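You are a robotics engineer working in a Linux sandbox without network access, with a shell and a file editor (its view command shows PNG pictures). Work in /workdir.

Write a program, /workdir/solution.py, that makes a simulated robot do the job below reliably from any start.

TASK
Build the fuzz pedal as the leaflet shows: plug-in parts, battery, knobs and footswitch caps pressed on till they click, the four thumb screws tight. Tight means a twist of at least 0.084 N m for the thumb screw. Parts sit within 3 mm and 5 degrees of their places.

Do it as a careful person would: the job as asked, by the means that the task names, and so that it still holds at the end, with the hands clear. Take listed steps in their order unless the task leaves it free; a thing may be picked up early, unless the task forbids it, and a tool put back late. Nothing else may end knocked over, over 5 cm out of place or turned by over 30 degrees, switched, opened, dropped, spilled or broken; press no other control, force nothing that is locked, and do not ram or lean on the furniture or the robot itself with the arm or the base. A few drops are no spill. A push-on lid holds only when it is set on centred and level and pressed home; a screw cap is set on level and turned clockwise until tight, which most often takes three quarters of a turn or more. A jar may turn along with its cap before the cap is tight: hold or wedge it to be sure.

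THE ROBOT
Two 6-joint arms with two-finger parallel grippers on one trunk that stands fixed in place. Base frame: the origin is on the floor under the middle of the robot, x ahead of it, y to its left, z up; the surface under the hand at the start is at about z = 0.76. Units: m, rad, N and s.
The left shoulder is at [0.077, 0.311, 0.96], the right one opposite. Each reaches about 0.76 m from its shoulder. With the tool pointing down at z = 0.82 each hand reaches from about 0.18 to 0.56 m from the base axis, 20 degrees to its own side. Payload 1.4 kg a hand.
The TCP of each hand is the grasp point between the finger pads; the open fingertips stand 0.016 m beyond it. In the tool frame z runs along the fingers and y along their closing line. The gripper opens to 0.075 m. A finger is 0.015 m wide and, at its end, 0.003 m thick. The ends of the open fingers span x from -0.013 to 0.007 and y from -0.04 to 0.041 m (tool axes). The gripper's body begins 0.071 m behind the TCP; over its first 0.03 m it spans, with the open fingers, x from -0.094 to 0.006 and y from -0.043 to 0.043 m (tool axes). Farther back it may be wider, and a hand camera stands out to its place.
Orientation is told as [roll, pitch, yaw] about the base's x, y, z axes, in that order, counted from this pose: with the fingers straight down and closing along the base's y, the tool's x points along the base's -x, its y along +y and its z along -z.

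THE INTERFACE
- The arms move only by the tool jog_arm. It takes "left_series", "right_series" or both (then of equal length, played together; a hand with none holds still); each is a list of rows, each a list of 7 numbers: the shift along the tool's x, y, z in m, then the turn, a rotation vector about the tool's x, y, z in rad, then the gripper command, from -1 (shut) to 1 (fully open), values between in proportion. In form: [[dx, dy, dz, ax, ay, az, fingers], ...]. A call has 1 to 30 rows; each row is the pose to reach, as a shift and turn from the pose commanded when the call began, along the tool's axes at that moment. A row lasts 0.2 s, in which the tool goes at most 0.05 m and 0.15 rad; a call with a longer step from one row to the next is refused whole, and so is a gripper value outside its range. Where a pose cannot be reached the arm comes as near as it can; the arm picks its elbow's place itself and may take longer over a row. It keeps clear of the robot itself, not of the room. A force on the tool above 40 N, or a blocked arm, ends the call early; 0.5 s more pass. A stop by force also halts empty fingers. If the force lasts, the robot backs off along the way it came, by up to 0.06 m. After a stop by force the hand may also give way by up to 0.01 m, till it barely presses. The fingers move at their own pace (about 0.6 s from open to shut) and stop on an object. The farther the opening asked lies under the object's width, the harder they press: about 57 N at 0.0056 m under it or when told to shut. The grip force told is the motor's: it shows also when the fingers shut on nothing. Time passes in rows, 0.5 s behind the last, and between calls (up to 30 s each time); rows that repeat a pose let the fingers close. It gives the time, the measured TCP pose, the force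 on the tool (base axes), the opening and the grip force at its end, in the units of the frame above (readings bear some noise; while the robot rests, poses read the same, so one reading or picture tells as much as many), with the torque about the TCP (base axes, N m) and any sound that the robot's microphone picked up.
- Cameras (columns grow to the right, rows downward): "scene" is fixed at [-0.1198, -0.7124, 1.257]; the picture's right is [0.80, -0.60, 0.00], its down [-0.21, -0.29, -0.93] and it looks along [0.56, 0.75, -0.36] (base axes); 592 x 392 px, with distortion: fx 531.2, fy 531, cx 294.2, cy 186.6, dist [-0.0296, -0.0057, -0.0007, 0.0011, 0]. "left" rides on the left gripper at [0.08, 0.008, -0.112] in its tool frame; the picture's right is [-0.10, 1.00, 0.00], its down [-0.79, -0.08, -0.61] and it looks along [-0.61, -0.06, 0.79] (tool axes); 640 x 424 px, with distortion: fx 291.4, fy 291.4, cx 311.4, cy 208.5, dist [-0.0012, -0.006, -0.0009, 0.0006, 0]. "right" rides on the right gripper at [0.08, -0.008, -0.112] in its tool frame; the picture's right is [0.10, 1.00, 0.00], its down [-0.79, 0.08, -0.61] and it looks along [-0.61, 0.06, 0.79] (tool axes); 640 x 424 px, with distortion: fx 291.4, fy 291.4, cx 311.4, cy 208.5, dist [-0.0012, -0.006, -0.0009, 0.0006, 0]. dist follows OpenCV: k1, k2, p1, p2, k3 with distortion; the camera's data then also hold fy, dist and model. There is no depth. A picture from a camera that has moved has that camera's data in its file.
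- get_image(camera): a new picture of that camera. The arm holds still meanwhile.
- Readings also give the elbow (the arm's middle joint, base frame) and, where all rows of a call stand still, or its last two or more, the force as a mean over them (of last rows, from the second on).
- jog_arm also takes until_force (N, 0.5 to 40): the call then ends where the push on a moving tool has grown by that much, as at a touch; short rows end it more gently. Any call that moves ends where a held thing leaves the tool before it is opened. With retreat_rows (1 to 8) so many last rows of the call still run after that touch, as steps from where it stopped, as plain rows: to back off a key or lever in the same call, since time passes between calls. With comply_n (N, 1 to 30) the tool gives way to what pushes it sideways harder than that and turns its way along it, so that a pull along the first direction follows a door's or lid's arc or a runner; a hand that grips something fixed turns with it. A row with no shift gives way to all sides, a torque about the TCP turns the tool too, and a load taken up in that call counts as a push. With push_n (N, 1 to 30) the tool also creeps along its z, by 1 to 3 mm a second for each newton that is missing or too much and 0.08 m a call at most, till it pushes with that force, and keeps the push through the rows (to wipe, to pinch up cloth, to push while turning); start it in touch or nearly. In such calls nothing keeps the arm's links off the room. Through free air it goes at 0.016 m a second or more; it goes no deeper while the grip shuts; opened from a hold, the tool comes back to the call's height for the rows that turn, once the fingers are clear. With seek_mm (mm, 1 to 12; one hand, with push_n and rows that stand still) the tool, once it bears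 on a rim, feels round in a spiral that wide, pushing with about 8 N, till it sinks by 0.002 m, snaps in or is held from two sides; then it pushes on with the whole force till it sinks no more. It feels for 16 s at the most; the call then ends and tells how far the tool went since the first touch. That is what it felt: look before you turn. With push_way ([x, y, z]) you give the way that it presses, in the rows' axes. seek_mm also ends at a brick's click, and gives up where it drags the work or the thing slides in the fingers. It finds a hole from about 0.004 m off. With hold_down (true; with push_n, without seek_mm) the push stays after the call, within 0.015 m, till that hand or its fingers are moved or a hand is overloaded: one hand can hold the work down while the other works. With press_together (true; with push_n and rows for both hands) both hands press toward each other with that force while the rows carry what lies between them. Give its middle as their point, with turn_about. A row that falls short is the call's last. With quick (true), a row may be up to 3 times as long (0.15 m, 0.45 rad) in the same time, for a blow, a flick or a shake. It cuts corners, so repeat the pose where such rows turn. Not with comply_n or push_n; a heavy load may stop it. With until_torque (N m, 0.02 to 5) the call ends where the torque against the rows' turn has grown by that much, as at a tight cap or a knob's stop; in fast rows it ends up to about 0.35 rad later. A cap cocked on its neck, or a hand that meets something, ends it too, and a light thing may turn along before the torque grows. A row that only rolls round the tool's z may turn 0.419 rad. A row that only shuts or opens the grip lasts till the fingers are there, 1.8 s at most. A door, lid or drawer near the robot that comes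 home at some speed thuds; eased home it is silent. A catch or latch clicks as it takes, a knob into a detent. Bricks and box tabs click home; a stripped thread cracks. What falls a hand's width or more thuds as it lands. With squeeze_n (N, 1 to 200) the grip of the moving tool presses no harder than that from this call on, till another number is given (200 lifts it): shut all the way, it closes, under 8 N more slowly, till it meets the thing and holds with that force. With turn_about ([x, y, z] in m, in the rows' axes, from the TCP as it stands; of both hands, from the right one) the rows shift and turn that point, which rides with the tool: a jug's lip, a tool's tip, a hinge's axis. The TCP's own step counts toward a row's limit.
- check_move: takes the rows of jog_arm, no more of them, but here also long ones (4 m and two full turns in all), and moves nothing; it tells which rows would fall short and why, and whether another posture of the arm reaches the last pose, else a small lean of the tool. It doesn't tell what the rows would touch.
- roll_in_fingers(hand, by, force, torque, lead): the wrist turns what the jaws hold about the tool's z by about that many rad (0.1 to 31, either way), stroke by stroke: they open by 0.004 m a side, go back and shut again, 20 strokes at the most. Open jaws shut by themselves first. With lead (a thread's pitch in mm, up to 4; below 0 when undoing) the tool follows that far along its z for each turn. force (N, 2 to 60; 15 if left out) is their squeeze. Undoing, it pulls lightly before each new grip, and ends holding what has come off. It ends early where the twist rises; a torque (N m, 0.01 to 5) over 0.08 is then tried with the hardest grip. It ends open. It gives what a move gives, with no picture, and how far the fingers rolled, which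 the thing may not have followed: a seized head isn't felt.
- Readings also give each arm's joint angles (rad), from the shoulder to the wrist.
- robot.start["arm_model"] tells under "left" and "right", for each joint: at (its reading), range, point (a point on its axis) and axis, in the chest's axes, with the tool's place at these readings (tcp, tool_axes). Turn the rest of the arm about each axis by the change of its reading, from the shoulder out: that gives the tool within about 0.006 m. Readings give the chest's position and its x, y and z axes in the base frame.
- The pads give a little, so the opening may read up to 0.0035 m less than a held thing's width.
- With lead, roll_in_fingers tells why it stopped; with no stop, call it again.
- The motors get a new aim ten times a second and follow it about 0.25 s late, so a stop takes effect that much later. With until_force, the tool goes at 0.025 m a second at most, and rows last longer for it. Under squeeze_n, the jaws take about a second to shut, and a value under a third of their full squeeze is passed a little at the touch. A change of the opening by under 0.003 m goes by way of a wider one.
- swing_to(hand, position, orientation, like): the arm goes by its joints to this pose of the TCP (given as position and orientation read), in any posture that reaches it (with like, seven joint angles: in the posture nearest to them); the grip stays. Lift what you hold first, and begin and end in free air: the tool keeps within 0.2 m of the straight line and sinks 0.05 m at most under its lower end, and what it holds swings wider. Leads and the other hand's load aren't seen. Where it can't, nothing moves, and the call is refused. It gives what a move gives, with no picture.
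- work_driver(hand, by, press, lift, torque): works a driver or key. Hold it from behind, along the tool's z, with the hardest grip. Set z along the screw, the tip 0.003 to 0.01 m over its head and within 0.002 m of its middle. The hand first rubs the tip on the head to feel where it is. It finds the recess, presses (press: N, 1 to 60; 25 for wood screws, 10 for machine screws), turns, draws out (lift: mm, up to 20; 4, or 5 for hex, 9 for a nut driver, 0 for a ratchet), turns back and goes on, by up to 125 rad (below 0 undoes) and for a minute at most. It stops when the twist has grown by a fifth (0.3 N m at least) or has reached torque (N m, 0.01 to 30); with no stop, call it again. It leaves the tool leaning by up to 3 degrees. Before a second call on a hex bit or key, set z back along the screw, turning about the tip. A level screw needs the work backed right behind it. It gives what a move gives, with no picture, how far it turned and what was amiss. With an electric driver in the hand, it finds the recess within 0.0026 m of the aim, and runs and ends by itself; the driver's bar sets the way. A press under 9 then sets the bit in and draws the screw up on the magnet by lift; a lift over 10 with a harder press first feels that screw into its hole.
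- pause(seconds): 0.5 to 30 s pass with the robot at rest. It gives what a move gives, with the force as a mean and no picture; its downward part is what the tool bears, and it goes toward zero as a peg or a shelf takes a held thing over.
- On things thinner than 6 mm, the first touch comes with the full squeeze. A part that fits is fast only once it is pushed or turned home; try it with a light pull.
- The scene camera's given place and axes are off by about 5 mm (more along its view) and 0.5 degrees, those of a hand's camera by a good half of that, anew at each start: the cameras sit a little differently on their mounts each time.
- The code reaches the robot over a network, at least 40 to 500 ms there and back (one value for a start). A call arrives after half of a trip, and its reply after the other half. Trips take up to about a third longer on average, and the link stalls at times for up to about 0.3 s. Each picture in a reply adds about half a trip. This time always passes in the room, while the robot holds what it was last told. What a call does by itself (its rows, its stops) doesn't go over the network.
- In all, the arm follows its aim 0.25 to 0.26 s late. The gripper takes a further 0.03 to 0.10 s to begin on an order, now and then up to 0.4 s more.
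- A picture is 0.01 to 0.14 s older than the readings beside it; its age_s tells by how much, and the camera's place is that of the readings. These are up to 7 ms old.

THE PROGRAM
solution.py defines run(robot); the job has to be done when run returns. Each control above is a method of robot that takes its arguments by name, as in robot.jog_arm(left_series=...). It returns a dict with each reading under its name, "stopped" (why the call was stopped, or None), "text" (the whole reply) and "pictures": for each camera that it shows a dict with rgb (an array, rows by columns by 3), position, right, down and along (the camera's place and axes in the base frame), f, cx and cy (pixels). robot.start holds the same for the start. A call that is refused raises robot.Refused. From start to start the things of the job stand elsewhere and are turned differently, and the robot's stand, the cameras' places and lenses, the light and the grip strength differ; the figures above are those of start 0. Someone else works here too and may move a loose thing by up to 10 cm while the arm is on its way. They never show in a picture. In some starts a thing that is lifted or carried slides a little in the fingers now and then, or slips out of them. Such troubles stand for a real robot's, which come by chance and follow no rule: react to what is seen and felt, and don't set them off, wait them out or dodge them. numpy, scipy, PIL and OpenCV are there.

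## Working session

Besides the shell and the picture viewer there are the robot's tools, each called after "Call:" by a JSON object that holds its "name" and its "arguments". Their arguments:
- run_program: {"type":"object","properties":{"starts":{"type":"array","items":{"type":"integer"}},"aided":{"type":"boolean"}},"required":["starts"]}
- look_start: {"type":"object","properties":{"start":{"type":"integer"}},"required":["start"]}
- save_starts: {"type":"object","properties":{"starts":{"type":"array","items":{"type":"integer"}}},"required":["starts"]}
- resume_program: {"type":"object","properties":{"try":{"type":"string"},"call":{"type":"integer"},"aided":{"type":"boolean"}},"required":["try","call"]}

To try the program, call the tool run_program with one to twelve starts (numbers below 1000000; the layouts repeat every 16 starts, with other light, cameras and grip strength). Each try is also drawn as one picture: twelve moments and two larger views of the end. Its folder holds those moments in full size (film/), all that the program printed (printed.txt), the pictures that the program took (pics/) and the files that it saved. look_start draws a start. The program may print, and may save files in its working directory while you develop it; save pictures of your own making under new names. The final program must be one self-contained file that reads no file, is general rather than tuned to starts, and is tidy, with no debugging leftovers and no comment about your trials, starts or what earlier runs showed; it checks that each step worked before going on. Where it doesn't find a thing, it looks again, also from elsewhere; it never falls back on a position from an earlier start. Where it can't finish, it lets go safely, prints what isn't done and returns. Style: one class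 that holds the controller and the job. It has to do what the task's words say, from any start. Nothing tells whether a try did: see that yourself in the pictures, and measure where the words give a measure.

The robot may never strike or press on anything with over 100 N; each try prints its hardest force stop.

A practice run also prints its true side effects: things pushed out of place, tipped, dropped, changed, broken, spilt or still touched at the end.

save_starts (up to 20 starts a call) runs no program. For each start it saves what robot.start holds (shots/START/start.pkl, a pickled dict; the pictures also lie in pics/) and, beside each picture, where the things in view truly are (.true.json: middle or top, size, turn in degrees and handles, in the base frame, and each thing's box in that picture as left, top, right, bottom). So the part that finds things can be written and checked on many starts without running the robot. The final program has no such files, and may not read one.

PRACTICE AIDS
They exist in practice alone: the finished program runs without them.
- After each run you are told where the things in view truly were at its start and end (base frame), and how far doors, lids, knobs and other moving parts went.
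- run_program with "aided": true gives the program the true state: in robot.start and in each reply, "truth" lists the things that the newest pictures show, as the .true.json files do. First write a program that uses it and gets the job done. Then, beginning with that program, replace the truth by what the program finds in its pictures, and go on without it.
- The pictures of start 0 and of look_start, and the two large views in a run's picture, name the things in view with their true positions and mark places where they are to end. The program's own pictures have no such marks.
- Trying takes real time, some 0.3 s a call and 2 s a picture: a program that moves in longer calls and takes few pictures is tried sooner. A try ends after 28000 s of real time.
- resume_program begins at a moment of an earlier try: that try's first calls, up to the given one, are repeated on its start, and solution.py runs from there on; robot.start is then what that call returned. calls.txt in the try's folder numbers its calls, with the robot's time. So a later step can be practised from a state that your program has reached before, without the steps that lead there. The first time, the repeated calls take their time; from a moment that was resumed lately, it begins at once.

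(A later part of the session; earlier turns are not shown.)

```bash
cd /workdir; cat src/d_belief.py src/e_find.py
```

```text
class Setback(Exception):
    """A step did not work out."""


class PedalBuilder:
    """Keeps one estimate of the arms' errors and of every thing's pose, and does the job with it."""

    def __init__(self, robot):
        self.robot = robot
        self.shapes = make_shapes()
        self.estimate, self.covariance = np.zeros(0), np.zeros((0, 0))
        self.things, self.views, self.hands = [], [], []
        self.left, self.right = self.add_hand("left"), self.add_hand("right")
        self.table = self.add("table")
        self.put(self.table, None, frame((0.45, 0, TABLE_HEIGHT)), doubt(0.01, 3, 0.08, 0.01))
        self.clicked = False
        self.pedal = self.add("enclosure")
        for hand in self.hands:
            hand.plate, hand.tray, *hand.parts = [self.add(name) for name in KIT[hand.side]]
        self.note(robot.start)

    # ------------------------------------------------------------ the estimate
    # A thing's pose is kept relative to its parent: the table, another thing or a hand.

    def new_slot(self, size):
        self.estimate = np.r_[self.estimate, np.zeros(size)]
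        self.covariance = np.pad(self.covariance, (0, size))
        return slice(len(self.estimate) - size, len(self.estimate))

    def add(self, name):
        thing = Record(name=name, shape=self.shapes[name], slot=self.new_slot(6), parent=None, pose=None, tilt=0.0, fitted=False)
        self.things.append(thing)
        return thing

    def add_hand(self, side):
        """A hand's share of the estimate: its joints' offsets, their slack and their sag under load."""
        start = self.robot.start
        arm, tool = make_arm(start, side), self.read_pose(start, side)
        hand = Record(name="hand", side=side, arm=arm, slot=self.new_slot(18), parent=None, command=tool,
                      joints=joints_for(arm, tool), trail=joints_for(arm, tool), opening=WIDEST,
                      lead=np.outer([-1, 1], JOINT_FRICTION + JOINT_PLAY),
                      mount=inverse(tool) @ make_view(start["pictures"][side]).read, held=None, adrift=False, upset=False,
                      camera=self.add("camera"), searches=0)
        self.hands.append(hand)
        self.forget_errors(hand)
        return hand

    def forget_errors(self, hand):
        """Starts the estimate of the arm's and its camera's errors afresh."""
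        self.estimate[hand.slot] = np.r_[np.zeros(12), JOINT_SAG]
        self.covariance[hand.slot] = self.covariance[:, hand.slot] = 0
        self.covariance[hand.slot, hand.slot] = np.diag(np.square([*JOINT_OFFSET, *JOINT_SLACK, *JOINT_SAG_DOUBT]))
        self.refresh()
        self.put(hand.camera, hand, hand.pose @ hand.mount, doubt(3, 3, 0.22, 0.22))

    @staticmethod
    def read_pose(reply, side):
        return frame(reply[side + "_position"], Rotation.from_euler("xyz", reply[side + "_orientation"]).as_matrix() @ TOOL_DOWN)

    def note(self, reply):
        self.clicked |= "snap" in str(reply.get("heard"))
        for hand in self.hands:
            hand.width, hand.force = reply[hand.side + "_width"], np.array(reply[hand.side + "_ft_force"])
            hand.twist = reply[hand.side + "_ft_torque"][2]
            hand.motors = [float(angle) for angle in reply[hand.side + "_joint angles"]]
            hand.shape = gripper_shape(round(hand.width / MM * 5) / 5)
            self.note_pose(hand, self.read_pose(reply, hand.side))

    def note_pose(self, hand, read):
        """Takes a new reading of the tool; what was known of the slack fades as the joints move."""
        hand.read = read
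        joints = np.clip(hand.trail, *joints_for(hand.arm, read) + np.outer([-1, 1], JOINT_PLAY))
        moved = np.abs(joints - hand.joints)
        kept = np.exp(-moved / 0.15)
        offsets, slack = hand.slot.start + np.arange(12).reshape(2, 6)
        self.estimate[slack] *= kept
        self.covariance[slack] *= kept[:, None]
        self.covariance[:, slack] *= kept
        self.covariance[slack, slack] += (1 - kept ** 2) * JOINT_SLACK ** 2
        self.covariance[offsets, offsets] += moved * 0.0004 ** 2
        hand.joints = hand.trail = joints
        self.refresh()

    def joint_errors(self, hand, true):
        """How the hand's share of the estimate adds up to its joints' errors in this posture."""
        return np.hstack([np.eye(6), np.eye(6), np.diag(gravity_loads(hand.arm, true))])

    def refresh(self):
        for hand in self.hands:
            share = self.estimate[hand.slot]
            hand.errors = self.joint_errors(hand, hand.joints + share[:6])
            hand.true = hand.joints + hand.errors @ share
            hand.pose = tool_pose(hand.arm, hand.true)

        def refresh_children(parent):
            for thing in self.things + self.views:
                if thing.parent is parent and thing.pose is not None:
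                    thing.local = nudged(frame(thing.pivot), self.estimate[thing.slot]) @ shifted(thing.anchor, -thing.pivot)
                    thing.pose = thing.local if parent is None else parent.pose @ thing.local
                    refresh_children(thing)

        for root in (None, *self.hands):
            refresh_children(root)

    def dependence(self, thing, point):
        """How a frame that rides on the thing at this point depends on the estimate."""
        rows = np.zeros((6, len(self.estimate)))
        while thing is not None:
            if thing.name == "hand":
                rows[:, thing.slot] = arm_jacobian(thing.arm, thing.true, point) @ thing.errors
            else:
                base = np.eye(4) if thing.parent is None else thing.parent.pose
                rows[:, thing.slot] = carried(point - apply(base, thing.pivot), base[:3, :3])
            thing = thing.parent
        return rows

    def relation(self, thing, other):
        return self.dependence(thing, thing.pose[:3, 3]) - self.dependence(other, thing.pose[:3, 3])

    def put(self, thing, parent, pose, covariance, pivot=(0, 0, 0)):
        """Sets a thing's pose afresh, known that well about the pivot and along its parent's axes."""
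        self.estimate[thing.slot] = self.covariance[thing.slot] = self.covariance[:, thing.slot] = 0
        self.covariance[thing.slot, thing.slot] = covariance
        thing.parent, thing.pose = parent, pose
        thing.anchor = pose if parent is None else inverse(parent.pose) @ pose
        thing.pivot = apply(thing.anchor, pivot)
        self.refresh()

    def attach(self, thing, parent, like=None):
        """Lets a thing ride on a new parent from where it is, or from where `like` is."""
        like = like or thing
        rows = carried(axes=np.eye(3) if parent is None else parent.pose[:3, :3]).T @ self.relation(like, parent)
        cross = rows @ self.covariance
        own = cross @ rows.T
        self.put(thing, parent, like.pose, own)
        cross[:, thing.slot] = own
        self.covariance[thing.slot], self.covariance[:, thing.slot] = cross, cross.T

    def loosen(self, thing, covariance):
        lever = carried(thing.pivot - thing.local[:3, 3])
        self.covariance[thing.slot, thing.slot] += lever @ covariance @ lever.T

    def absorb(self, thing, other, relative, information, pull=np.zeros(6)):
        """Takes in that the thing has this pose relative to the other, known that well along the other's axes."""
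        before = self.estimate.copy()
        for attempt in range(4):
            rows = carried(axes=other.pose[:3, :3]).T @ self.relation(thing, other)
            miss = step_between(inverse(other.pose) @ thing.pose, relative)
            cross = self.covariance @ rows.T
            gain = cross @ np.linalg.inv(np.eye(6) + information @ rows @ cross)
            after = before + gain @ (information @ (miss + rows @ (self.estimate - before)) + pull)
            change, self.estimate = np.abs(after - self.estimate).max(), after
            self.refresh()
            if change < 0.01:
                break
        self.covariance -= gain @ information @ cross.T
        self.covariance = (self.covariance + self.covariance.T) / 2
        for hand in self.hands:
            offsets = hand.slot.start + np.arange(6)
            self.covariance[offsets, offsets] += np.square(0.05 * (self.estimate - before)[offsets]).sum()
        for each in self.things + self.views:
            if each.pose is not None:
                each.anchor, self.estimate[each.slot] = each.local, 0

    # ------------------------------------------------------------ seeing

    def known(self, *names):
        return [thing for thing in self.things if thing.pose is not None and thing.name in names]

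    def others(self, *left_out):
        return [thing for thing in self.things if thing.pose is not None and thing.name not in ("table", "camera")
                and not any(thing is each for each in left_out)]

    def blockers(self, view, thing, point):
        """What may hide the thing, if it is near this point; the gripper stands as it did in the view."""
        found = [] if thing.name == "hand" else [(view.gripper, view.pose @ view.tool, 0.7 * MM)]
        sight = view.pose[:3, 3] - point
        for other in self.others(thing):
            away = apply(other.pose, other.shape.middle) - point
            near = np.linalg.norm(away - sight * np.clip(away @ sight / (sight @ sight), 0, 1))
            if near < other.shape.reach + thing.shape.reach and (view is self.views[-1] or other.parent.name != "hand"):
                found.append((other.shape, other.pose, 0.0))
        return found

    def look(self, hand, *things):
        """Takes a picture and fits the fingers, the large things and the named ones to it."""
        view = make_view(self.robot.get_image(camera=hand.side)["pictures"][hand.side])
        view.slot = self.views.pop(0).slot if len(self.views) >= VIEWS_KEPT else self.new_slot(6)
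        view.hand, view.gripper, view.tints, view.fits = hand, hand.shape, {}, {}
        self.attach(view, None, like=hand.camera)
        self.views.append(view)
        if hand.held is None and hand.width > 10 * MM:
            self.measure(view, hand)
        view.tool = inverse(view.pose) @ hand.pose
        for thing in self.known(*LANDMARKS):
            if thing.parent.name != "hand" and not any(thing is each for each in things):
                if np.linalg.norm(thing.pose[:3, 3] - view.pose[:3, 3]) < 0.36 and self.spread(thing, view) < 8 * MM:
                    self.measure(view, thing)
        return all([self.measure(view, thing) for thing in things])

    def spread(self, thing, other):
        """How poorly the thing's place is known relative to the other."""
        rows = self.relation(thing, other)[:3]
        return np.sqrt(np.trace(rows @ self.covariance @ rows.T) / 2)

    def fit(self, views, thing, pose, covariance):
        """Fits the thing to the views; a poorly known panel is also placed and judged by its colour, which its shadow lacks."""
        sights = [(view, self.blockers(view, thing, pose[:3, 3])) for view in views]
        fits = [match(sights, thing.shape, pose, covariance)]
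        if thing.name == "panel" and np.trace(covariance[:3, :3]) > (4 * MM) ** 2:
            stencils, prior = [(stencil(view, "purple"), blockers) for view, blockers in sights], np.linalg.inv(covariance)
            rough = match(stencils, thing.shape, pose, covariance).pose
            fits.append(match(sights, thing.shape, rough, np.linalg.inv(prior + np.linalg.inv(doubt(1.2, 2, 1, 0.7)))))
            for fit in fits:
                step = step_between(pose, fit.pose)
                fit.merit += match(stencils, thing.shape, fit.pose, doubt(0.2, 0.2, 0.1, 0.1)).merit - step @ prior @ step / 2
        return max(fits, key=lambda fit: fit.merit)

    def measure(self, view, thing):
        """Fits the thing to the view's edges and, if they bear it out, takes the result in."""
        rows = self.relation(thing, view)
        covariance = rows @ self.covariance @ rows.T + doubt(0.15, 0.15, 0.08, 0.08)
        fit = self.fit([view], thing, thing.pose, 1.5 * covariance)
        if fit.count < (40 if thing.name in LANDMARKS else 14):
            return False
        if fit.support < LEAST_SUPPORT + 0.13:
            wider = self.fit([view], thing, thing.pose, 4 * covariance + doubt(2, 1.5, 0.5, 1))
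            fit = wider if wider.merit > fit.merit + 0.07 * fit.count else fit
        step = step_between(thing.pose, fit.pose)
        fit.surprise = np.sqrt(step @ np.linalg.solve(covariance, step))
        view.fits[id(thing)] = fit
        fit.taken = fit.support >= LEAST_SUPPORT + 0.1 * (fit.surprise > 4.5)
        if not fit.taken:
            return False
        if fit.surprise > 4.5 and thing.name != "hand":
            step = carried(axes=thing.parent.pose[:3, :3]).T @ step
            self.loosen(thing, np.outer(step, step) / 8)
        self.take_in(view, thing, fit)
        return True

    def take_in(self, view, thing, fit):
        """Takes in a fit, but trusts it no further than edges can be placed in a picture."""
        sight = apply(fit.pose, thing.shape.middle) - view.pose[:3, 3]
        pixel = np.linalg.norm(sight) / view.focal[0]
        floor = np.diag(np.repeat([0.15 * pixel, 0.4 * pixel / thing.shape.reach], 3) ** 2)
        floor[:3, :3] += np.outer(sight, sight) * ((0.2 * pixel / thing.shape.reach) ** 2 + 0.005 ** 2)
        damping = np.linalg.inv(np.eye(6) + fit.information @ floor)
        axes = carried(axes=view.pose[:3, :3])
        self.absorb(thing, view, inverse(view.pose) @ fit.pose, axes.T @ damping @ fit.information @ axes,
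                    axes.T @ damping @ fit.pull)

    # ------------------------------------------------------------ finding

    def ground(self, points, thing=None):
        """The height of the table, tray, floor or plate that lies under each point."""
        heights = np.full(len(points), self.table.pose[2, 3])
        for deck in self.known(*DECKS):
            if deck is not thing and deck.parent.name != "hand":
                top = deck.shape.corners[0].max(0)
                local = apply(inverse(deck.pose), np.c_[points[:, :2], heights * 0 + deck.pose[2, 3]])
                over = (np.abs(local[:, :2]) < top[:2] + MM).all(1)
                heights[over] = np.maximum(heights[over], deck.pose[2, 3] + top[2] - local[over, 2])
        return heights

    def free_tints(self, view, thing):
        """The thing's colours in the view, but for what the gripper and known things account for."""
        hidden = silhouette(view, view.gripper, view.pose @ view.tool, 4)
        tints, any_tint = {}, 0
        for colour in dict.fromkeys(filter(None, thing.shape.colours[:1 if thing.name in DECKS else None])):
            free = ~hidden
            for other in self.others(thing):
                if colour == "silver" and "tray" not in other.name:
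                    free &= ~silhouette(view, other.shape, other.pose, 3)
                elif colour in other.shape.colours:
                    free &= ~silhouette(view, other.shape, other.pose, 2, colour)
            tints[colour] = tint(view, colour) * free
            any_tint += tint(view, "sheen" if colour == "silver" else colour) * free * (colour != "pins")
        return Record(view=view, hidden=hidden, tints=tints, any_tint=any_tint)

    def spots(self, thing, pictures, middle, half, count):
        """The places in an area where the views agree most on the thing's colour, each with that agreement."""
        xs, ys = (np.arange(-each, each, 2 * MM) + centre for centre, each in zip(middle, half))
        grid = np.stack(np.meshgrid(xs, ys, [0.0], indexing="ij"), -1)[:, :, 0]
        ground = self.ground(grid.reshape(-1, 3), thing).reshape(grid.shape[:2])
        size, votes = thing.shape.reach / (2 * MM), []
        for rise in (5 * MM, thing.shape.high[2] - 3 * MM):
            grid[..., 2] = ground + rise
            total, voters = np.zeros((2, *grid.shape[:2]), np.float32)
            for picture in pictures:
                pixels = project(picture.view, grid)
                free = sample((~picture.hidden).astype(np.float32), pixels)
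                total += free * np.log(sample(cv2.blur(picture.any_tint, (3, 3)), pixels) + 0.1)
                voters += free
            votes.append(cv2.GaussianBlur(np.exp((total - 0.7) / (voters + 0.3)), (0, 0), size / 3))
        grid[..., 2] = ground + 7 * MM
        votes = np.maximum(*votes) * (grid[..., 0] < self.known("parts tray", "panel tray")[-1].pose[0, 3] + TRAY_HALF[0])
        peaks = (votes == cv2.dilate(votes, np.ones((int(size) // 2 * 2 + 1,) * 2))) & (votes > 0.13)
        return sorted(zip(grid[peaks], votes[peaks]), key=lambda pair: -pair[1])[:count]

    def rough_poses(self, thing, pictures, sights, spot, slack):
        """The likeliest of the ways in which the thing may rest near the spot, upright and otherwise."""
        shape = thing.shape
        steps = np.array([(x, y, z, 0, 0, 0) for x, y in itertools.product(np.arange(-slack, slack + MM / 2, MM), repeat=2)
                          for z in (-0.7 * MM, 0.7 * MM, 4 * MM)])
        coloured = [(colour, corners * 0.7 + corners.mean(0) * 0.3)
                    for colour, corners in zip(shape.colours[:2], shape.corners) if colour]
        rated = []
        for rotation in resting_turns(thing.name):
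            pose = frame(spot - rotation @ np.vstack([corners for _, corners in coloured]).mean(0), rotation)
            pose[2, 3] += self.ground(spot[None], thing)[0] - apply(pose, shape.skin)[:, 2].min()
            scores = -np.abs(steps[:, 2]) / MM * 0.5
            for picture, (view, blockers) in zip(pictures, sights):
                marks = seen_marks(view, shape, pose, blockers)
                if len(marks.index) > 5:
                    scores = scores + (edge_agreement(marks, spot, steps, 1.5 * (thing.name == "battery")) - 0.15) @ lone_share(marks)
                    for colour, corners in coloured:
                        pixels = project(view, apply(pose, corners) + steps[:, None, :3])
                        scores = scores + (sample(picture.tints[colour], pixels).mean(1) - 0.3) * len(marks.index) / 5
            rated.append((-scores.max(), nudged(pose, steps[scores.argmax()])))
        poses = [pose for _, pose in sorted(rated, key=lambda pair: pair[0])]
        return [pose for pose in poses if pose[2, 2] > 0.99][:2] + [pose for pose in poses[:5] if pose[2, 2] < 0.99][:3]

    @staticmethod
    def colour_merit(thing, pose, pictures):
        """How well the pose covers the thing's colours and nothing else, and the share that has them."""
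        merit, area, tinted = 0.0, 1e-6, 0.0
        for picture in pictures:
            scale = picture.view.focal[0] / np.linalg.norm(pose[:3, 3] - picture.view.pose[:3, 3]) * thing.shape.reach
            labels = painted(picture.view, thing.shape, pose)
            ring = (cv2.dilate(labels, np.ones((13, 13))) > 0) & (cv2.dilate(labels, np.ones((3, 3))) == 0)
            for number, colour in enumerate(thing.shape.colours, 1):
                if colour is None or not ring.any():
                    continue
                covered = picture.tints[colour][(labels == number) & ~picture.hidden]
                least, most, weight = COLOUR_WORTH.get(colour, (0.3, 0.9, 1))
                least = max(least, tint(picture.view, colour)[ring].mean())
                worth = (np.minimum(covered, most) - least).sum() * weight
                merit += worth / scale ** 2 * len(thing.shape.points) / 4
                area, tinted = area + len(covered), tinted + covered.sum()
        return merit, tinted / area

    @staticmethod
    def backdrop(sights, spot):
        """The marks of known things about the spot, and how well they show there: nothing can stand before those."""
        steps = np.array([(x, y, 0, 0, 0, 0) for x, y in itertools.product(np.arange(-3, 4) * 0.5 * MM, repeat=2)])
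        found = []
        for view, blockers in sights:
            for shape, pose, _ in blockers[1:]:
                marks = seen_marks(view, shape, pose, blockers[:1])
                marks = seen_marks(view, shape, pose, [], index=marks.index[np.linalg.norm(marks.points - spot, axis=1) < 0.03])
                if len(marks.index):
                    merits = (edge_agreement(marks, spot, steps, 0) - 0.35) * lone_share(marks)
                    found.append((view.pose[:3, 3], marks.points, np.maximum(merits[merits.sum(1).argmax()], 0)))
        return found

    def candidates(self, thing, views, middle, half, guesses=()):
        """Poses in the area, or near the guesses, at which the views show the thing; the best come first."""
        pictures = [self.free_tints(view, thing) for view in views]
        spots = self.spots(thing, pictures, middle, half, 9 if thing.name in ("transistor", "chip") else 4)
        found = []
        for spot, vote, guess in [(*each, None) for each in spots] + [(apply(pose, thing.shape.middle), 0, pose) for pose in guesses]:
            near = [picture for picture in pictures if inside(picture.view, project(picture.view, spot), 12)]
            near = sorted(near, key=lambda picture: np.linalg.norm(spot - picture.view.pose[:3, 3])
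                          + picture.hidden[tuple(project(picture.view, spot).astype(int)[::-1])])[:6]
            if not near:
                continue
            sights = [(picture.view, self.blockers(picture.view, thing, spot)) for picture in near]
            backdrop = self.backdrop(sights, spot)
            slack = (9 if thing.name in ("chip", "battery") else 6) * MM
            for pose in self.rough_poses(thing, near, sights, spot, slack) if guess is None else [guess]:
                resting = apply(pose, thing.shape.skin)[:, 2].min() < self.ground(spot[None], thing)[0] + MM
                for covariance in [doubt(0.8, 1.2, 7, 7)] + [doubt(0.6, 0.5, 0.7, 6)] * int(resting):
                    fit = match(sights, thing.shape, pose, covariance + doubt(1.5 * (guess is not None), 0, 0, 0))
                    merit, fit.tinted = self.colour_merit(thing, fit.pose, near)
                    back = inverse(fit.pose)
                    merit -= sum(merits @ hidden_by(thing.shape, apply(back, points), apply(back, eye), -MM)
                                 for eye, points, merits in backdrop)
                    fit.merit = (fit.merit + merit + self.likeliness(thing, fit.pose)) / np.sqrt(len(near))
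                    fit.doubt, fit.spot, fit.vote = covariance, spot, vote
                    if fit.count > 14:
                        found.append(fit)
        return sorted(found, key=lambda fit: -fit.merit)

    def proposals(self, thing, views, middle, half):
        """A fit for each place in the area that is worth a close look, the best first; a transistor shows mainly by its sheen."""
        def promise(fit):
            return fit.merit + 30 * (fit.vote - 0.33) * (thing.name == "transistor")

        chosen = []
        for fit in sorted(self.candidates(thing, views, middle, half), key=promise, reverse=True):
            if promise(fit) > LEAST_MERIT / 2 and apart(fit.spot, [each.spot for each in chosen]):
                chosen.append(fit)
        return chosen

    def likeliness(self, thing, pose):
        """A bonus for a pose at rest with the tilt that is expected, and a fine for one within other things."""
        points = apply(pose, thing.shape.skin)
        height = (points[:, 2] - self.ground(points, thing)).min()
        askew = min(np.linalg.norm(np.abs(pose[2, :3]) - np.abs(rotation[2])) for rotation in resting_turns(thing.name))
        gaps = [gap_between(other.shape, other.pose, thing.shape, pose, 2 * MM) for other in self.others(thing)
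                if other.name not in DECKS]
        propped = min(gaps, default=1) < 2 * MM or any(
            clearance(tray.shape, apply(inverse(tray.pose), points[points[:, 2] > tray.pose[2, 3] + 3 * MM]), 2 * MM) < 2 * MM
            for tray in self.known("parts tray"))
        loose = max(ramp(abs(height), MM, 3 * MM), ramp(askew, 3 * DEG, 9 * DEG))
        return BONUS * ((abs(tilt_of(pose) - thing.tilt) < 25 * DEG) - loose * (1 if propped else 3)
                        - 20 * ramp(-min([height, *gaps]), 1.5 * MM, 3.5 * MM))

    def find_outline(self, thing, views, middle, half, yaws):
        """Finds one of the large things, which all lie about level, by its outline."""
        level = frame((*middle, self.table.pose[2, 3] + DECKS[thing.name]))
        rows = self.dependence(views[-1], level[:3, 3]) - self.dependence(self.table, level[:3, 3])
        spreads = np.sqrt(np.diag(rows @ self.covariance @ rows.T))
        plate = thing.shape.colours[0] is not None
        askew = 0.05 if not plate else 0.2 if thing.pose is None else 4
        rough = len(views) == 1 and (plate or spreads[2] > 4 * MM)
        xs, ys = (np.arange(-each, each + MM, (5 if len(views) == 1 else 3) * MM) for each in half)
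        zs = (-0.025, 0, 0.025) if rough else (0,) if len(views) == 1 else np.linspace(-2, 2, 7) * spreads[2]
        steps = np.array([(x, y, z, 0, 0, 0) for x in xs for y in ys for z in zs])
        picture = self.free_tints(views[-1], thing) if plate else None
        rated = []
        for yaw in yaws:
            pose, scores = level @ frame(rotation=about_z(yaw)), np.zeros(len(steps))
            for view in views:
                marks = seen_marks(view, thing.shape, pose, [], bold=True, margin=-200)
                if len(marks.index):
                    scores += edge_agreement(marks, pose[:3, 3], steps, 6 if rough else 3).sum(1)
                    for share, worth in ((0.85, 1), (1.2, -1)) * plate:
                        pixels = project(view, apply(pose, thing.shape.points[marks.index[::3]] * share) + steps[:, None, :3])
                        scores += sample(picture.any_tint, pixels).sum(1) * worth * 2
            rated += [(scores[index], nudged(pose, steps[index])) for index in np.argsort(-scores)[:1 if plate else 2]]
        covariance = doubt(4, spreads[2] / MM * 0.7 + 0.7 + 6 * plate, spreads[3:5].max() / DEG + 0.2 + askew + plate, 3.5)
        fits = [self.fit(views, thing, pose, covariance) for _, pose in sorted(rated, key=lambda pair: -pair[0])[:14 if plate else 5]]
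        fit = max(fits, key=lambda each: each.merit)
        if fit.count < 60 or fit.support < LEAST_SUPPORT + (-0.06 if plate else 0.03):
            return False
        self.put(thing, self.table, frame((*fit.pose[:2, 3], level[2, 3]), about_z(yaw_of(fit.pose))),
                 doubt(100, 15 if plate else 0.3, askew, 20))
        if thing.name not in LANDMARKS:
            fit.information, fit.pull = fit.information / 20, fit.pull / 20
        self.take_in(views[-1], thing, fit)
        return True

    def read_pointer(self, knob, views):
        """Turns the knob's estimate till its x axis runs along the dark line on its top; tells whether that shows."""
        radii, asides = np.linspace(3.2, 7.8, 11) * MM, np.arange(-10, 11) * 0.2 * MM
        lines = np.array(list(itertools.product(radii, np.arange(-17, 18) * 0.2 * MM, knob.shape.high[2:])))

        def darkness(view, yaws):
            light = np.log(sample(view.rgb, project(view, apply(knob.pose, lines @ about_z(-yaws)))).mean(2) + 8)
            light = light.reshape(len(yaws), len(radii), -1)
            return np.minimum(light[..., :-14], light[..., 14:]) - light[..., 7:-7]

        yaws = np.arange(360) * DEG
        scores = sum((darkness(view, yaws).mean(1) * np.exp(-0.5 * np.square(asides / (1.5 * MM)))).max(1) for view in views)
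        if scores.max() < 0.08 * len(views):
            return False
        yaw = yaws[[scores.argmax()]]
        for attempt in range(4):
            dark = np.maximum([darkness(view, yaw)[0] for view in views], 0)
            weights = np.square(dark) * (np.abs(asides - asides[dark.sum(1).argmax(1), None, None]) < 0.9 * MM) + 1e-9
            shares = weights.sum(2)
            along = radii - (shares @ radii / shares.sum(1))[:, None]
            yaw = yaw + (weights @ asides * along).sum() / (shares * along ** 2).sum()
        knob.anchor = knob.anchor @ frame(rotation=about_z(yaw[0]))
        self.refresh()
        return True
```

```bash
cd /workdir; cat src/f_move.py; sed -n 1,170p src/g_handle.py
```

```text
    # ------------------------------------------------------------ moving
    # Goals are true poses of the tool. Each motor is sent past its goal by a lead, which its friction eats up.

    def reading_at(self, hand, pose):
        true = joints_for(hand.arm, pose)
        return true - self.joint_errors(hand, true) @ self.estimate[hand.slot]

    def jog(self, hand, commands, opening=None, **options):
        """Sends the motors through these poses, as they read them, and gives the last reply."""
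        hand.opening = hand.opening if opening is None else opening
        grip = float(np.clip(2 * hand.opening / WIDEST - 1, -1, 1))
        poses = []
        for start, end in zip([hand.command, *commands], commands):
            step = step_between(start, end)
            count = int(max(np.linalg.norm(step[:3]) / 0.048, np.linalg.norm(step[3:]) / 0.145)) + 1
            poses += list(nudged(start, np.outer(np.arange(1, count + 1) / count, step)))
        while poses:
            chunk, poses = poses[:30], poses[30:]
            rows = [[*step_between(np.eye(4), inverse(hand.command) @ pose).tolist(), grip] for pose in chunk]
            reply = self.robot.jog_arm(**{hand.side + "_series": rows}, **options)
            self.note(reply)
            hand.command = chunk[-1]
            if reply["stopped"] or "push_n" in options or "out of reach" in reply["text"]:
                hand.adrift = True
                break
        return reply

    def follow(self, hand, readings, opening=None, least=LEAST_JOINT_STEP, learning=0.3, **options):
        """Leads the joints through these readings; after a move in free air it learns the lead that they needed."""
        if hand.adrift:
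            self.regain(hand)
        commands, here, ways, run = [], hand.joints, np.zeros(6, int), np.zeros(6)
        for reading in readings:
            step = np.where(np.abs(reading - here) > least, reading - here, 0)
            run = np.where(run * step < 0, 0, run) + step
            here, ways = here + step, np.sign(run).astype(int)
            lead = np.choose(ways + 1, [hand.lead[0], hand.lead.mean(0), hand.lead[1]])
            commands.append(tool_pose(hand.arm, here + lead))
        hand.trail = np.where(ways, here - run, hand.joints)
        reply = self.jog(hand, commands + commands[-1:] * 2, opening, **options)
        if not hand.adrift:
            for joint in np.nonzero(np.abs(run) > LEAST_JOINT_STEP / 2)[0]:
                surplus = np.clip(hand.joints[joint] - here[joint], -JOINT_FRICTION[joint], JOINT_FRICTION[joint])
                hand.lead[(ways[joint] + 1) // 2, joint] -= learning * surplus
        return reply

    def glide(self, hand, goal, opening=None, pace=0.012, **options):
        """Takes the tool straight to the goal, by that much a row."""
        step = step_between(hand.pose, goal)
        count = int(max(np.linalg.norm(step[:3]) / pace, np.linalg.norm(step[3:]) / (5 * pace))) + 1
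        poses = nudged(hand.pose, np.outer(np.arange(1, count + 1) / count, step))
        return self.follow(hand, [self.reading_at(hand, pose) for pose in poses], opening, **options)

    def settle(self, hand, goal, tolerance, point=None):
        """Brings a point that rides on the tool to where the goal has it, by few joints; it asks less with each try."""
        choices = np.array(list(itertools.product((0.0, 1.0), repeat=6)))[1:]
        for attempt in range(12):
            spot = apply(hand.pose, (0, 0, 0) if point is None else point)
            miss = carried(spot - hand.pose[:3, 3]) @ step_between(hand.pose, goal) / tolerance
            if np.abs(miss).max() < 1 + 0.25 * max(attempt - 1, 0):
                return
            rates = arm_jacobian(hand.arm, hand.true, spot) / tolerance[:, None] * choices[:, None]
            steps = np.linalg.pinv(rates, 1e-3) @ miss
            costs = (np.square(miss - (rates @ steps[..., None])[..., 0]).sum(1)
                     + np.square(rates * LEAST_JOINT_STEP).sum(axis=(1, 2)))
            self.follow(hand, [hand.joints + steps[costs.argmin()]], least=1e-5, learning=0.7)

    def bodies(self, hand, pose):
        """The shapes that move with the hand, each with its pose when the tool has this one."""
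        riders = [thing for thing in self.things if thing.pose is not None and thing.parent is hand]
        return [(hand.shape, pose)] + [(thing.shape, pose @ thing.local) for thing in riders]

    def lowest(self, hand, pose):
        return min(apply(place, np.vstack(shape.corners))[:, 2].min() for shape, place in self.bodies(hand, pose))

    def raised(self, hand, pose):
        """The pose lifted over everything on the table, and drawn in as far as the arm's reach asks."""
        pose = shifted(pose, UP * max(self.table.pose[2, 3] + HEADROOM - self.lowest(hand, pose), 0))
        while joints_for(hand.arm, pose)[2] < 0.35:
            pose = shifted(pose, unit((hand.arm.base - pose[:3, 3]) * [1, 1, 0]) * 3 * MM)
        return pose

    def travel(self, hand, goal, opening=None):
        """Takes the tool to the goal by way of free air, once the other hand is out of the way."""
        other = self.right if hand is self.left else self.left
        self.park(other)
        self.fly(hand, goal, opening)

    def fly(self, hand, goal, opening=None):
        """Lifts the tool, sets the fingers up there, crosses over and comes down on the goal."""
        def rise(low, high, shares):
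            step = step_between(low, high)
            return [nudged(low, step * share) for share in shares if step[2] > 4 * MM]

        start, end = (joints_for(hand.arm, self.raised(hand, pose)) for pose in (hand.pose, goal))
        span = np.linalg.norm(step_between(hand.pose, goal)[:3]) / 0.035
        shares = np.linspace(0, 1, int(max(span, np.abs(end - start).max() / 0.12)) + 2)
        across = [self.raised(hand, tool_pose(hand.arm, start + (end - start) * share)) for share in shares]
        up = rise(hand.pose, across[0], (0.1, 0.3, 0.6, 0.9, 1))
        down = rise(goal, across[-1], (0.9, 0.6, 0.35, 0.15, 0.05)) + [goal]
        legs = [(up + across + down, None)] if opening in (None, hand.opening) else [(up, None), (across + down, opening)]
        for poses, width in legs:
            if poses and self.follow(hand, [self.reading_at(hand, pose) for pose in poses], width)["stopped"]:
                raise Setback(f"the {hand.side} arm was stopped on its way")

    def regain(self, hand):
        """After a call that moved the tool by itself: tells the motors afresh where it is to be."""
        read = hand.read
        angles = Rotation.from_matrix(read[:3, :3] @ TOOL_DOWN).as_euler("xyz")
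        self.note(self.robot.swing_to(hand=hand.side, position=read[:3, 3].tolist(), orientation=angles.tolist(), like=hand.motors))
        hand.command, hand.adrift = read, False

    def relax(self, hand, opening=None):
        """Takes the load off the joints where they are."""
        return self.follow(hand, [hand.joints], opening)

    def push(self, hand, point, forces):
        """Leans on the point, where the tool is in touch, with each of these forces in turn."""
        if hand.adrift:
            self.regain(hand)
        give = arm_jacobian(hand.arm, hand.true, point)[:3].T / JOINT_STIFFNESS[:, None]
        return self.jog(hand, [tool_pose(hand.arm, hand.joints + hand.lead.mean(0) + give @ force) for force in forces])

    def park(self, hand):
        rest = frame(hand.arm.base + (0.24, np.sign(hand.arm.base[1]) * 0.1, 0), TOOL_DOWN)
        if np.linalg.norm(rest[:3, 3] - hand.pose[:3, 3]) > 0.1:
            self.fly(hand, rest)

    def viewpoint(self, hand, point, bearing=0.0, distance=0.16, lean=0.0):
        """A pose in free air from which the camera sees the point between the fingers, turned by the bearing."""
        azimuth = np.arctan2(*(point - hand.arm.base)[1::-1])
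        for lean in np.arange(lean, 46 * DEG, 2 * DEG):
            rotation = leaning(azimuth, lean) @ about_z(-bearing)
            sight = rotation @ SIGHT_LINE
            pose = frame(point - sight * distance - rotation @ hand.mount[:3, 3], rotation)
            pose = shifted(pose, sight * max(self.table.pose[2, 3] + HEADROOM - self.lowest(hand, pose), 0) / sight[2])
            if joint_room(hand.arm, joints_for(hand.arm, pose)) > 0.06:
                return pose
        return self.raised(hand, pose)

    # ------------------------------------------------------------ planning

    def height_maps(self, left_out=None):
        """The heights of what stands on the table, widened and raised by each of the margins."""
        heights = np.full(MAP_SIZE, self.table.pose[2, 3], np.float32)
        solids = [apply(thing.pose, corners) for thing in self.others(left_out) if thing.parent.name != "hand"
                  for corners in thing.shape.corners]
        solids += [apply(hand.tray.pose, NEIGHBOURS[hand.side]) for hand in self.hands if hand.tray.pose is not None]
        solids += [hand.arm.base + COLUMN for hand in self.hands]
        for points in sorted(solids, key=lambda each: each[:, 2].max()):
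            outline = cv2.convexHull(((points[:, 1::-1] - MAP_CORNER[::-1]) / MM * 8).astype(np.int32))
            cv2.fillConvexPoly(heights, outline, float(points[:, 2].max()), shift=3)
        discs = [np.hypot(*np.mgrid[-7:8, -7:8]) <= side for side, _ in MARGINS]
        return np.array([cv2.dilate(heights, disc.astype(np.uint8)) + below * MM for disc, (_, below) in zip(discs, MARGINS)])

    def rate(self, hand, tools, openings, maps):
        """How well the arm can hold each of these poses of the tool; minus infinity where it cannot."""
        def gaps(poses, points, margins):
            x, y, z = np.moveaxis(poses[:, :3].astype(np.float32) @ np.c_[points, np.ones(len(points))].T.astype(np.float32), 1, 0)
            rows, columns = (np.clip((each - start) / MM + 0.5, 0, size - 1).astype(np.int32)
                             for each, start, size in zip((x, y), MAP_CORNER, MAP_SIZE))
            return [z - maps[margin, rows, columns] for margin in margins]

        room = joint_room(hand.arm, joints_for(hand.arm, tools))
        lean = np.arccos(np.clip(-tools[:, 2, 2], -1, 1)) / DEG
        scores = np.where(room > 0.07, np.minimum(room / 0.3, 1) - np.abs(tools[:, 2, 1]) * 3 - np.square(lean / 60), -np.inf)
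        openings = np.broadcast_to(openings, scores.shape)
        for opening in np.unique(openings):
            points = np.vstack([gripper_points(round(opening / MM)), apply(hand.camera.local, hand.camera.shape.skin[::3])])
            margins = np.digitize(-points[:, 2], (2 * MM, 50 * MM))
            for share in (slice(None, None, 23), slice(None)):
                chosen = np.nonzero((openings == opening) & (scores > -np.inf))[0]
                for index in np.array_split(chosen, len(chosen) // 1500 + 1):
                    needed, wanted = gaps(tools[index], points[share], (margins[share], margins[share] + 1))
                    scores[index[(needed < 0).any(1)]] = -np.inf
                    if share.step is None:
                        scores[index] += sum(0.3 * (wanted[:, margins == each] > 0).all(1) for each in range(3))
        return scores

    def rate_places(self, hand, grips, chosen, places, maps, room, open_maps=None):
        """For each of a thing's places and each chosen grip, how well the hand holds it there, with that room to open."""
        scores = np.full((len(places), len(grips.poses)), -np.inf)
        for place, row in zip(places, scores):
            rises = place[2, :3] @ grips.poses[:, :3, 1:3]
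            which = np.nonzero(chosen & (np.abs(rises[:, 0]) < 0.45) & (rises[:, 1] < -0.5))[0]
            if len(which):
                tools, widths = place @ grips.poses[which], grips.widths[which]
                rates = self.rate(hand, tools, np.minimum(widths + room, WIDEST), maps if open_maps is None else open_maps)
                good = np.isfinite(rates)
                row[which[good]] = (rates[good] + self.rate(hand, shifted(tools[good], -UP * MM), widths[good] - MM, maps)) / 2
        return scores

    def rests(self, hand, thing, near, turns):
        """Poses with these turns in which the thing stands on a bare patch near that point, if there is one."""
        deck = hand.tray if near[0] > 0.45 else self.table
        heights = self.height_maps(thing)[0] - deck.pose[2, 3]
        spots = np.array(list(itertools.product(np.arange(-0.03, 0.035, 0.005), np.arange(-0.12, 0.125, 0.005))))
        cells = tuple(((spots + near * np.sign(hand.arm.base[:2]) - MAP_CORNER) / MM).astype(int).T)
        bare, borne = (cv2.distanceTransform(each.astype(np.uint8), cv2.DIST_L2, 3)[cells] * MM - thing.shape.reach
                       for each in (heights < 2.5 * MM, heights > -2.5 * MM))
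        worth = np.where((bare > 0) & (borne > 0), 3 * np.minimum(bare, 0.07) - np.abs(spots) @ (2, 1), -np.inf)
        spot = np.r_[spots[worth.argmax()] + near * np.sign(hand.arm.base[:2]), deck.pose[2, 3]]
        return [frame(spot - np.r_[each[:2] @ thing.shape.middle, (thing.shape.skin @ each[2]).min()], each)
                for each in turns if np.isfinite(worth).any()]

    def plan(self, hand, thing, goals):
        """A grip with which the thing can be taken to one of the goals, or else to a rest on the way there."""
        grips, maps, pointed = grips_for(thing.name), self.height_maps(thing), thing.name == "knob"
        starts = shifted(thing.pose, UP * 0.5 * MM) @ grips.spins
        for room, open_maps in ((9 * MM, self.height_maps()), (6 * MM, maps), (3 * MM, maps)):
            taking = self.rate_places(hand, grips, True, starts, maps, room, open_maps) + grips.firmness
            if np.isfinite(taking).any():
                break
        else:
            raise Setback(f"the {thing.name} lies where it cannot be gripped")
        places = (np.array(goals)[:, None] @ grips.spins).reshape(-1, 4, 4)
        upright = grips.poses[:, 2, 2] < -np.cos(MOST_LEAN.get(thing.name, 42) * DEG)
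        leaving = self.rate_places(hand, grips, upright, places, maps, 5 * MM)
        scores = leaving + (taking if pointed else taking.max(0))
        direct = np.isfinite(scores).any()
        if not direct:
            turns = [about_z(yaw * DEG) for yaw in range(0, 360, 20) if thing.name != "screw"]
            lying = [] if thing.name in DECKS else [each for each in resting_turns(thing.name) if abs(each[2, 2]) < 0.5]
            turns += lying + [each @ about_z(np.pi) for each in lying if len(grips.spins) > 1]
            places = [place for near in RESTS for place in self.rests(hand, thing, near, turns)]
            holds = self.rate_places(hand, grips, grips.firmness > -0.7, places, maps, 9 * MM) + grips.firmness - 4
            leaving = leaving.max(0)
            for regrip in range(3):
                onward = (holds + leaving).max(1, keepdims=True)
                leaving = np.maximum(leaving, (holds + onward).max(0))
            scores = taking.max(0) + holds + onward
        if not np.isfinite(scores).any():
            raise Setback(f"no grip takes the {thing.name} where it is to go")
        place, index = np.unravel_index(scores.argmax(), scores.shape)
        spin = grips.spins[place if direct and pointed else taking[:, index].argmax()]
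        return Record(tool=spin @ grips.poses[index], width=grips.widths[index], contact=apply(spin, grips.contacts[index]),
                      room=room, direct=direct, place=places[place] @ inverse(spin))

    def viewpoints(self, hand, thing, count, skip=0):
        """Poses of the tool from which its camera sees the thing well, each from another side, but for the best few."""
        point = apply(thing.pose, thing.shape.middle)
        bearings, leans, distances, dips = np.reshape(np.meshgrid(
            np.arange(-90, 91, 15) * DEG, np.arange(0, 41, 8) * DEG, np.arange(0.13, 0.25, 0.015) + thing.shape.reach / 2, (0, 0.35)), (4, -1))
        rotations = leaning(np.arctan2(*(point - hand.arm.base)[1::-1]) + 0 * leans, leans) @ about_z(-bearings)
        sights = (rotations @ about_y(dips) @ SIGHT_LINE)
        eyes = point - sights * distances[:, None]
        tools = frame(eyes - rotations @ hand.mount[:3, 3], rotations)
        usable = np.isfinite(self.rate(hand, shifted(tools, -12 * MM * UP), WIDEST, self.height_maps()))
        tools, eyes, sights, worth = tools[usable], eyes[usable], sights[usable], 1 / distances[usable]
        points = apply(thing.pose, thing.shape.skin[::len(thing.shape.skin) // 20 + 1])
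        for other in self.others(thing):
            back = inverse(other.pose)
            if np.linalg.norm(apply(other.pose, other.shape.middle) - point) < other.shape.reach + 0.06:
                worth *= [1.02 - hidden_by(other.shape, apply(back, points), eye).mean() for eye in apply(back, eyes)]
        chosen = []
        for _ in range(min(skip + count, len(tools))):
            chosen.append(np.argmax(worth * (0.4 - sights[:, 2])))
            worth *= ramp(np.linalg.norm(sights - sights[chosen[-1]], axis=1), 0, 0.9)
        return sorted(tools[chosen[skip:]], key=lambda tool: np.linalg.norm(step_between(hand.pose, tool)[3:]))

    # ------------------------------------------------------------ handling

    def inspect(self, hand, thing):
        """Looks at a small loose thing from close by and works out afresh how it rests; tells whether it is there."""
        point, views, best = apply(thing.pose, thing.shape.middle), [], None
        for attempt in range(2):
            views += self.tour(hand, self.viewpoints(hand, thing, 3, len(views)))
            fits = self.candidates(thing, views, point[:2], [0.006 + thing.shape.reach / 2] * 2, [thing.pose])
            if not fits or fits[0].merit < LEAST_MERIT / 2:
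                return False
            if best and np.linalg.norm((best.pose - fits[0].pose)[:3, 2:] * (0.01, 1)) < 2.5 * MM:
                fits[0].merit = max(fits[0].merit, best.merit)
            best = fits[0]
            rivals = [fit.merit for fit in fits if fit.pose[:3, 2] @ best.pose[:3, 2] < 0.8]
            if best.merit > max(SURE_MERIT, max(rivals, default=0) + 5):
                break
        if best.merit < LEAST_MERIT or best.tinted < LEAST_TINTED or best.support < LEAST_SUPPORT - 0.13:
            return False
        self.put(thing, self.table, best.pose, best.doubt + doubt(5, 0.3, 0, 20))
        self.level(thing)
        self.take_in(views[-1], thing, best)
        for other in hand.parts:
            if other.pose is not None and other is not thing and not other.fitted and other.name not in ("transistor", "chip"):
                if np.linalg.norm(apply(other.pose, other.shape.middle) - point) < other.shape.reach + 0.045:
                    self.loosen(other, doubt(2, 0.3, 0.3, 4))
                    for view in views:
                        self.measure(view, other)
        return thing.name != "knob" or tilt_of(thing.pose) > 60 * DEG or self.read_pointer(thing, views)

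    def level(self, thing):
        """Where a thing is all but flat on the ground, takes it to be just so."""
        up = thing.pose[2, :3]
        flat = unit(up * (np.abs(up) > 0.11))
        pose = thing.pose @ frame(thing.shape.middle, turn(np.cross(flat, up))) @ frame(-thing.shape.middle)
        fall = self.ground(apply(pose, [thing.shape.middle]), thing)[0] - apply(pose, thing.shape.skin)[:, 2].min()
        if abs(fall) < 1.5 * MM and abs(flat[2]) % 0.999 < 0.002:
            self.put(thing, self.table, shifted(pose, UP * fall), doubt(5, 0.5, 0.5, 20))

    def tour(self, hand, tools, *things):
        """Takes a picture from each of these poses of the tool."""
        views = []
        for tool in tools:
            self.travel(hand, tool, WIDEST)
            self.look(hand, *things)
            views.append(self.views[-1])
        return views

    def grip(self, hand, thing, grip):
        """Closes the fingers on the thing."""
```

```bash
cd /workdir; sed -n 170,330p src/g_handle.py
```

```text
        """Closes the fingers on the thing."""
        opening = min(grip.width + grip.room, WIDEST)
        tool = thing.pose @ grip.tool
        rise = apply(thing.pose, grip.contact)[2] + 16 * MM - apply(tool, (0, 0, FINGER_END * MM))[2]
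        self.travel(hand, shifted(tool, UP * rise), opening)
        if not self.look(hand, thing) and thing.name in DECKS:
            raise Setback(f"the {thing.name} is not where it was")
        self.settle(hand, shifted(thing.pose @ grip.tool, UP * rise), np.r_[[MM] * 2, 3 * MM, [2 * DEG] * 3])
        self.glide(hand, shifted(thing.pose @ grip.tool, UP * MM), pace=0.004)
        if (hand.pose - thing.pose @ grip.tool)[2, 3] < 4 * MM:
            self.settle(hand, thing.pose @ grip.tool, np.r_[[0.6 * MM] * 3, [1.5 * DEG] * 3], apply(inverse(grip.tool), grip.contact))
        if (hand.pose - thing.pose @ grip.tool)[2, 3] > 2.2 * MM:
            raise Setback(f"the fingers do not get down to the {thing.name}")
        self.jog(hand, [hand.command] * 2, 0.0, squeeze_n=GENTLE_SQUEEZE)
        self.jog(hand, [hand.command], squeeze_n=FULL_SQUEEZE)
        if not -4 * MM < hand.width - grip.width < 0.5 * MM:
            thing.tilt = 90 * DEG * (tilt_of(thing.pose) < 45 * DEG)
            raise Setback(f"the fingers did not close on the {thing.name}")
        local = inverse(hand.pose) @ thing.pose
        closing, contact = local[:3, :3] @ grip.tool[:3, 1], apply(local, grip.contact)
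        if HANDLES[thing.name][0][2] == "round" and abs(grip.tool[2, 1]) < 0.5:
            closing = unit(np.array([0, 1, 0]) - local[1, 2] * local[:3, 2])
        local = frame(contact * [1, 0, 1], turn(np.cross(closing, (0, 1, 0))) @ local[:3, :3]) @ frame(-grip.contact)
        self.put(thing, hand, hand.pose @ local, PINCH_DOUBT, grip.contact)
        hand.held, hand.held_width = thing, hand.width

    def let_go(self, hand, base):
        """Opens the fingers a little and lifts them clear; the thing now rides on the base."""
        thing = hand.held
        self.relax(hand)
        self.attach(thing, base)
        self.loosen(thing, doubt(0.7, 1, 2, 2))
        hand.held = None
        self.relax(hand, min(hand.width + 7 * MM, WIDEST))
        self.glide(hand, shifted(hand.pose, UP * 0.02), pace=0.005)

    def lift(self, hand, height=0.03):
        self.glide(hand, shifted(hand.pose, UP * height), pace=0.005, learning=0)
        self.check_hold(hand)

    def check_hold(self, hand):
        """Looks how the thing sits in the fingers now; a small one counts as slid only where the picture is plain."""
        thing = hand.held
        if hand.width < hand.held_width - 2.5 * MM:
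            raise Setback(f"the {thing.name} has slipped out of the fingers")
        self.look(hand)
        view = self.views[-1]
        if thing.name in DECKS:
            self.loosen(thing, doubt(0.2, 0.6, 1, 0.5))
            self.measure(view, thing)
            return
        lever = carried(thing.pose[:3, 3] - apply(hand.pose, thing.pivot), hand.pose[:3, :3])
        sights = [(view, self.blockers(view, thing, thing.pose[:3, 3]))]
        kept, slid = (match(sights, thing.shape, thing.pose, lever @ spread @ lever.T) for spread in (PINCH_DOUBT, SLIDE_DOUBT))
        if kept.support < 0.3 and slid.support > 0.52 and slid.merit > kept.merit + 6:
            self.put(thing, hand, thing.pose, SLIDE_DOUBT, apply(inverse(thing.local), thing.pivot))
            self.take_in(view, thing, slid)
        if thing.name == "knob" and tilt_of(thing.pose) < 30 * DEG:
            self.read_pointer(thing, [view])

    def set_down(self, hand, place):
        """Leaves the held thing at this place on the table."""
        thing = hand.held
        self.travel(hand, shifted(place, UP * 8 * MM) @ inverse(thing.local))
        self.check_hold(hand)
        self.glide(hand, shifted(place, -UP * 2 * MM) @ inverse(thing.local), pace=0.002, learning=0)
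        self.let_go(hand, self.table)
        thing.tilt = tilt_of(place)

    # ------------------------------------------------------------ fitting

    @staticmethod
    def miss(seat, thing):
        return step_between(seat.base.pose @ seat.place, thing.pose)

    @staticmethod
    def hold_over(hand, seat, rise, offset=(0, 0)):
        """The tool's pose that has the held thing that high over its seat."""
        return shifted(seat.base.pose @ seat.place, (*offset, rise)) @ inverse(hand.held.local)

    def line_up(self, hand, seat, rise, offset=(0, 0)):
        """Brings the held thing to that height over its seat, as exactly as the arm can."""
        goal = self.hold_over(hand, seat, rise, offset)
        tolerance = np.r_[0.35 * MM, 0.35 * MM, 0.7 * MM, 1.2 * DEG, 1.2 * DEG, seat.play * DEG]
        if np.linalg.norm(step_between(hand.pose, goal)[:3]) > 2.5 * MM:
            self.glide(hand, goal, pace=0.004)
        self.settle(hand, goal, tolerance, hand.held.local[:3, 3])

    def aim(self, hand):
        """Looks at the held part and tells whether the pedal shows where it was."""
        self.check_hold(hand)
        return any(self.views[-1].fits.get(id(thing), Record(taken=False)).taken for thing in self.known(*LANDMARKS)
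                   if thing is self.pedal or thing.parent is self.pedal)

    def enter(self, hand, seat):
        """Brings the held part over its seat and lowers it past each rim on the way in."""
        self.clicked = False
        self.travel(hand, self.hold_over(hand, seat, seat.rims[0] + 12 * MM))
        if not self.aim(hand):
            raise Setback("the pedal is not where it was")
        if seat.name == "screw":
            self.touch_off(hand, seat)
        self.line_up(hand, seat, seat.rims[0] + 4 * MM)
        for rim in seat.rims:
            self.pass_rim(hand, seat, rim)

    def touch_off(self, hand, seat):
        """Touches the panel beside the hole with the screw's tip, which tells how far that stands out of the fingers."""
        thing, rim = hand.held, seat.rims[0]
        beside = seat.base.pose[:2, :2] @ np.sign(seat.place[:2, 3]) * -5.5 * MM
        self.glide(hand, self.hold_over(hand, seat, rim + 4 * MM, beside), pace=0.004)
        self.glide(hand, self.hold_over(hand, seat, rim - 5 * MM, beside), pace=0.0015, learning=0)
        self.press(hand, thing.pose[:3, 3], seat.nudges)
        self.put(thing, hand, shifted(thing.pose, UP * (rim - self.miss(seat, thing)[2])), PINCH_DOUBT, apply(inverse(thing.local), thing.pivot))
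        self.glide(hand, shifted(hand.pose, UP * 4 * MM), pace=0.002, learning=0)

    def pass_rim(self, hand, seat, rim):
        """Lowers the held part and presses it in; where it meets the rim at that height, it tries again close by."""
        thing = hand.held
        for offset in PECKS:
            self.aim(hand)
            stuck = self.miss(seat, thing)[2] < rim - MM
            if not stuck:
                self.line_up(hand, seat, rim + 1.8 * MM, offset)
            self.glide(hand, self.hold_over(hand, seat, rim - 4 * MM, offset), pace=0.001, learning=0)
            if self.miss(seat, thing)[2] > rim - BITE:
                self.press(hand, thing.pose[:3, 3], seat.nudges)
            if not self.clicked and (stuck or self.miss(seat, thing)[2] < rim - BITE):
                if not seat.forces:
                    return
                self.glide(hand, shifted(hand.pose, -UP * (self.miss(seat, thing)[2] + 2 * MM)), pace=0.002, learning=0)
                self.press(hand, thing.pose[:3, 3], seat.forces)
            if self.clicked or stuck:
                return
            self.glide(hand, shifted(hand.pose, UP * 4 * MM), pace=0.002, learning=0)
        raise Setback(f"the {thing.name} does not go in")

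    def press(self, hand, point, forces):
        """Presses down on the point with each of the forces in turn, till there is a click, and eases off."""
        for force in forces:
            if self.clicked or self.push(hand, point, -np.outer([force - 2, force, force], UP))["stopped"]:
                break
        self.push(hand, point, -np.outer([8, 8, 1, 1] if self.clicked else [1, 1], UP))

    def press_home(self, hand, seat):
        """Presses with the shut fingertips on a part that is in its seat but has not clicked."""
        thing = seat.thing
        top = apply(thing.pose, (0, 0, thing.shape.high[2]))
        yaws, leans = np.reshape(np.meshgrid(np.arange(0, 360, 15) * DEG, np.arange(0, 21, 5) * DEG), (2, -1))
        tools = frame(top, leaning(yaws, leans)) @ frame(-FINGERTIPS)
        tool = tools[self.rate(hand, shifted(tools, -2 * MM * UP), 0.0, self.height_maps(thing)).argmax()]
        self.travel(hand, shifted(tool, UP * 8 * MM), 0.0)
        self.look(hand)
        tool = shifted(tool, apply(thing.pose, (0, 0, thing.shape.high[2])) - top)
        self.settle(hand, shifted(tool, UP * 3 * MM), np.r_[[0.6 * MM] * 2, MM, [3 * DEG] * 3], FINGERTIPS)
        self.glide(hand, shifted(tool, -UP * 2 * MM), pace=0.002, learning=0)
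        self.press(hand, apply(hand.pose, FINGERTIPS), [*seat.forces, 34])
        self.glide(hand, shifted(hand.pose, UP * 0.02), pace=0.005)
        return self.clicked
```

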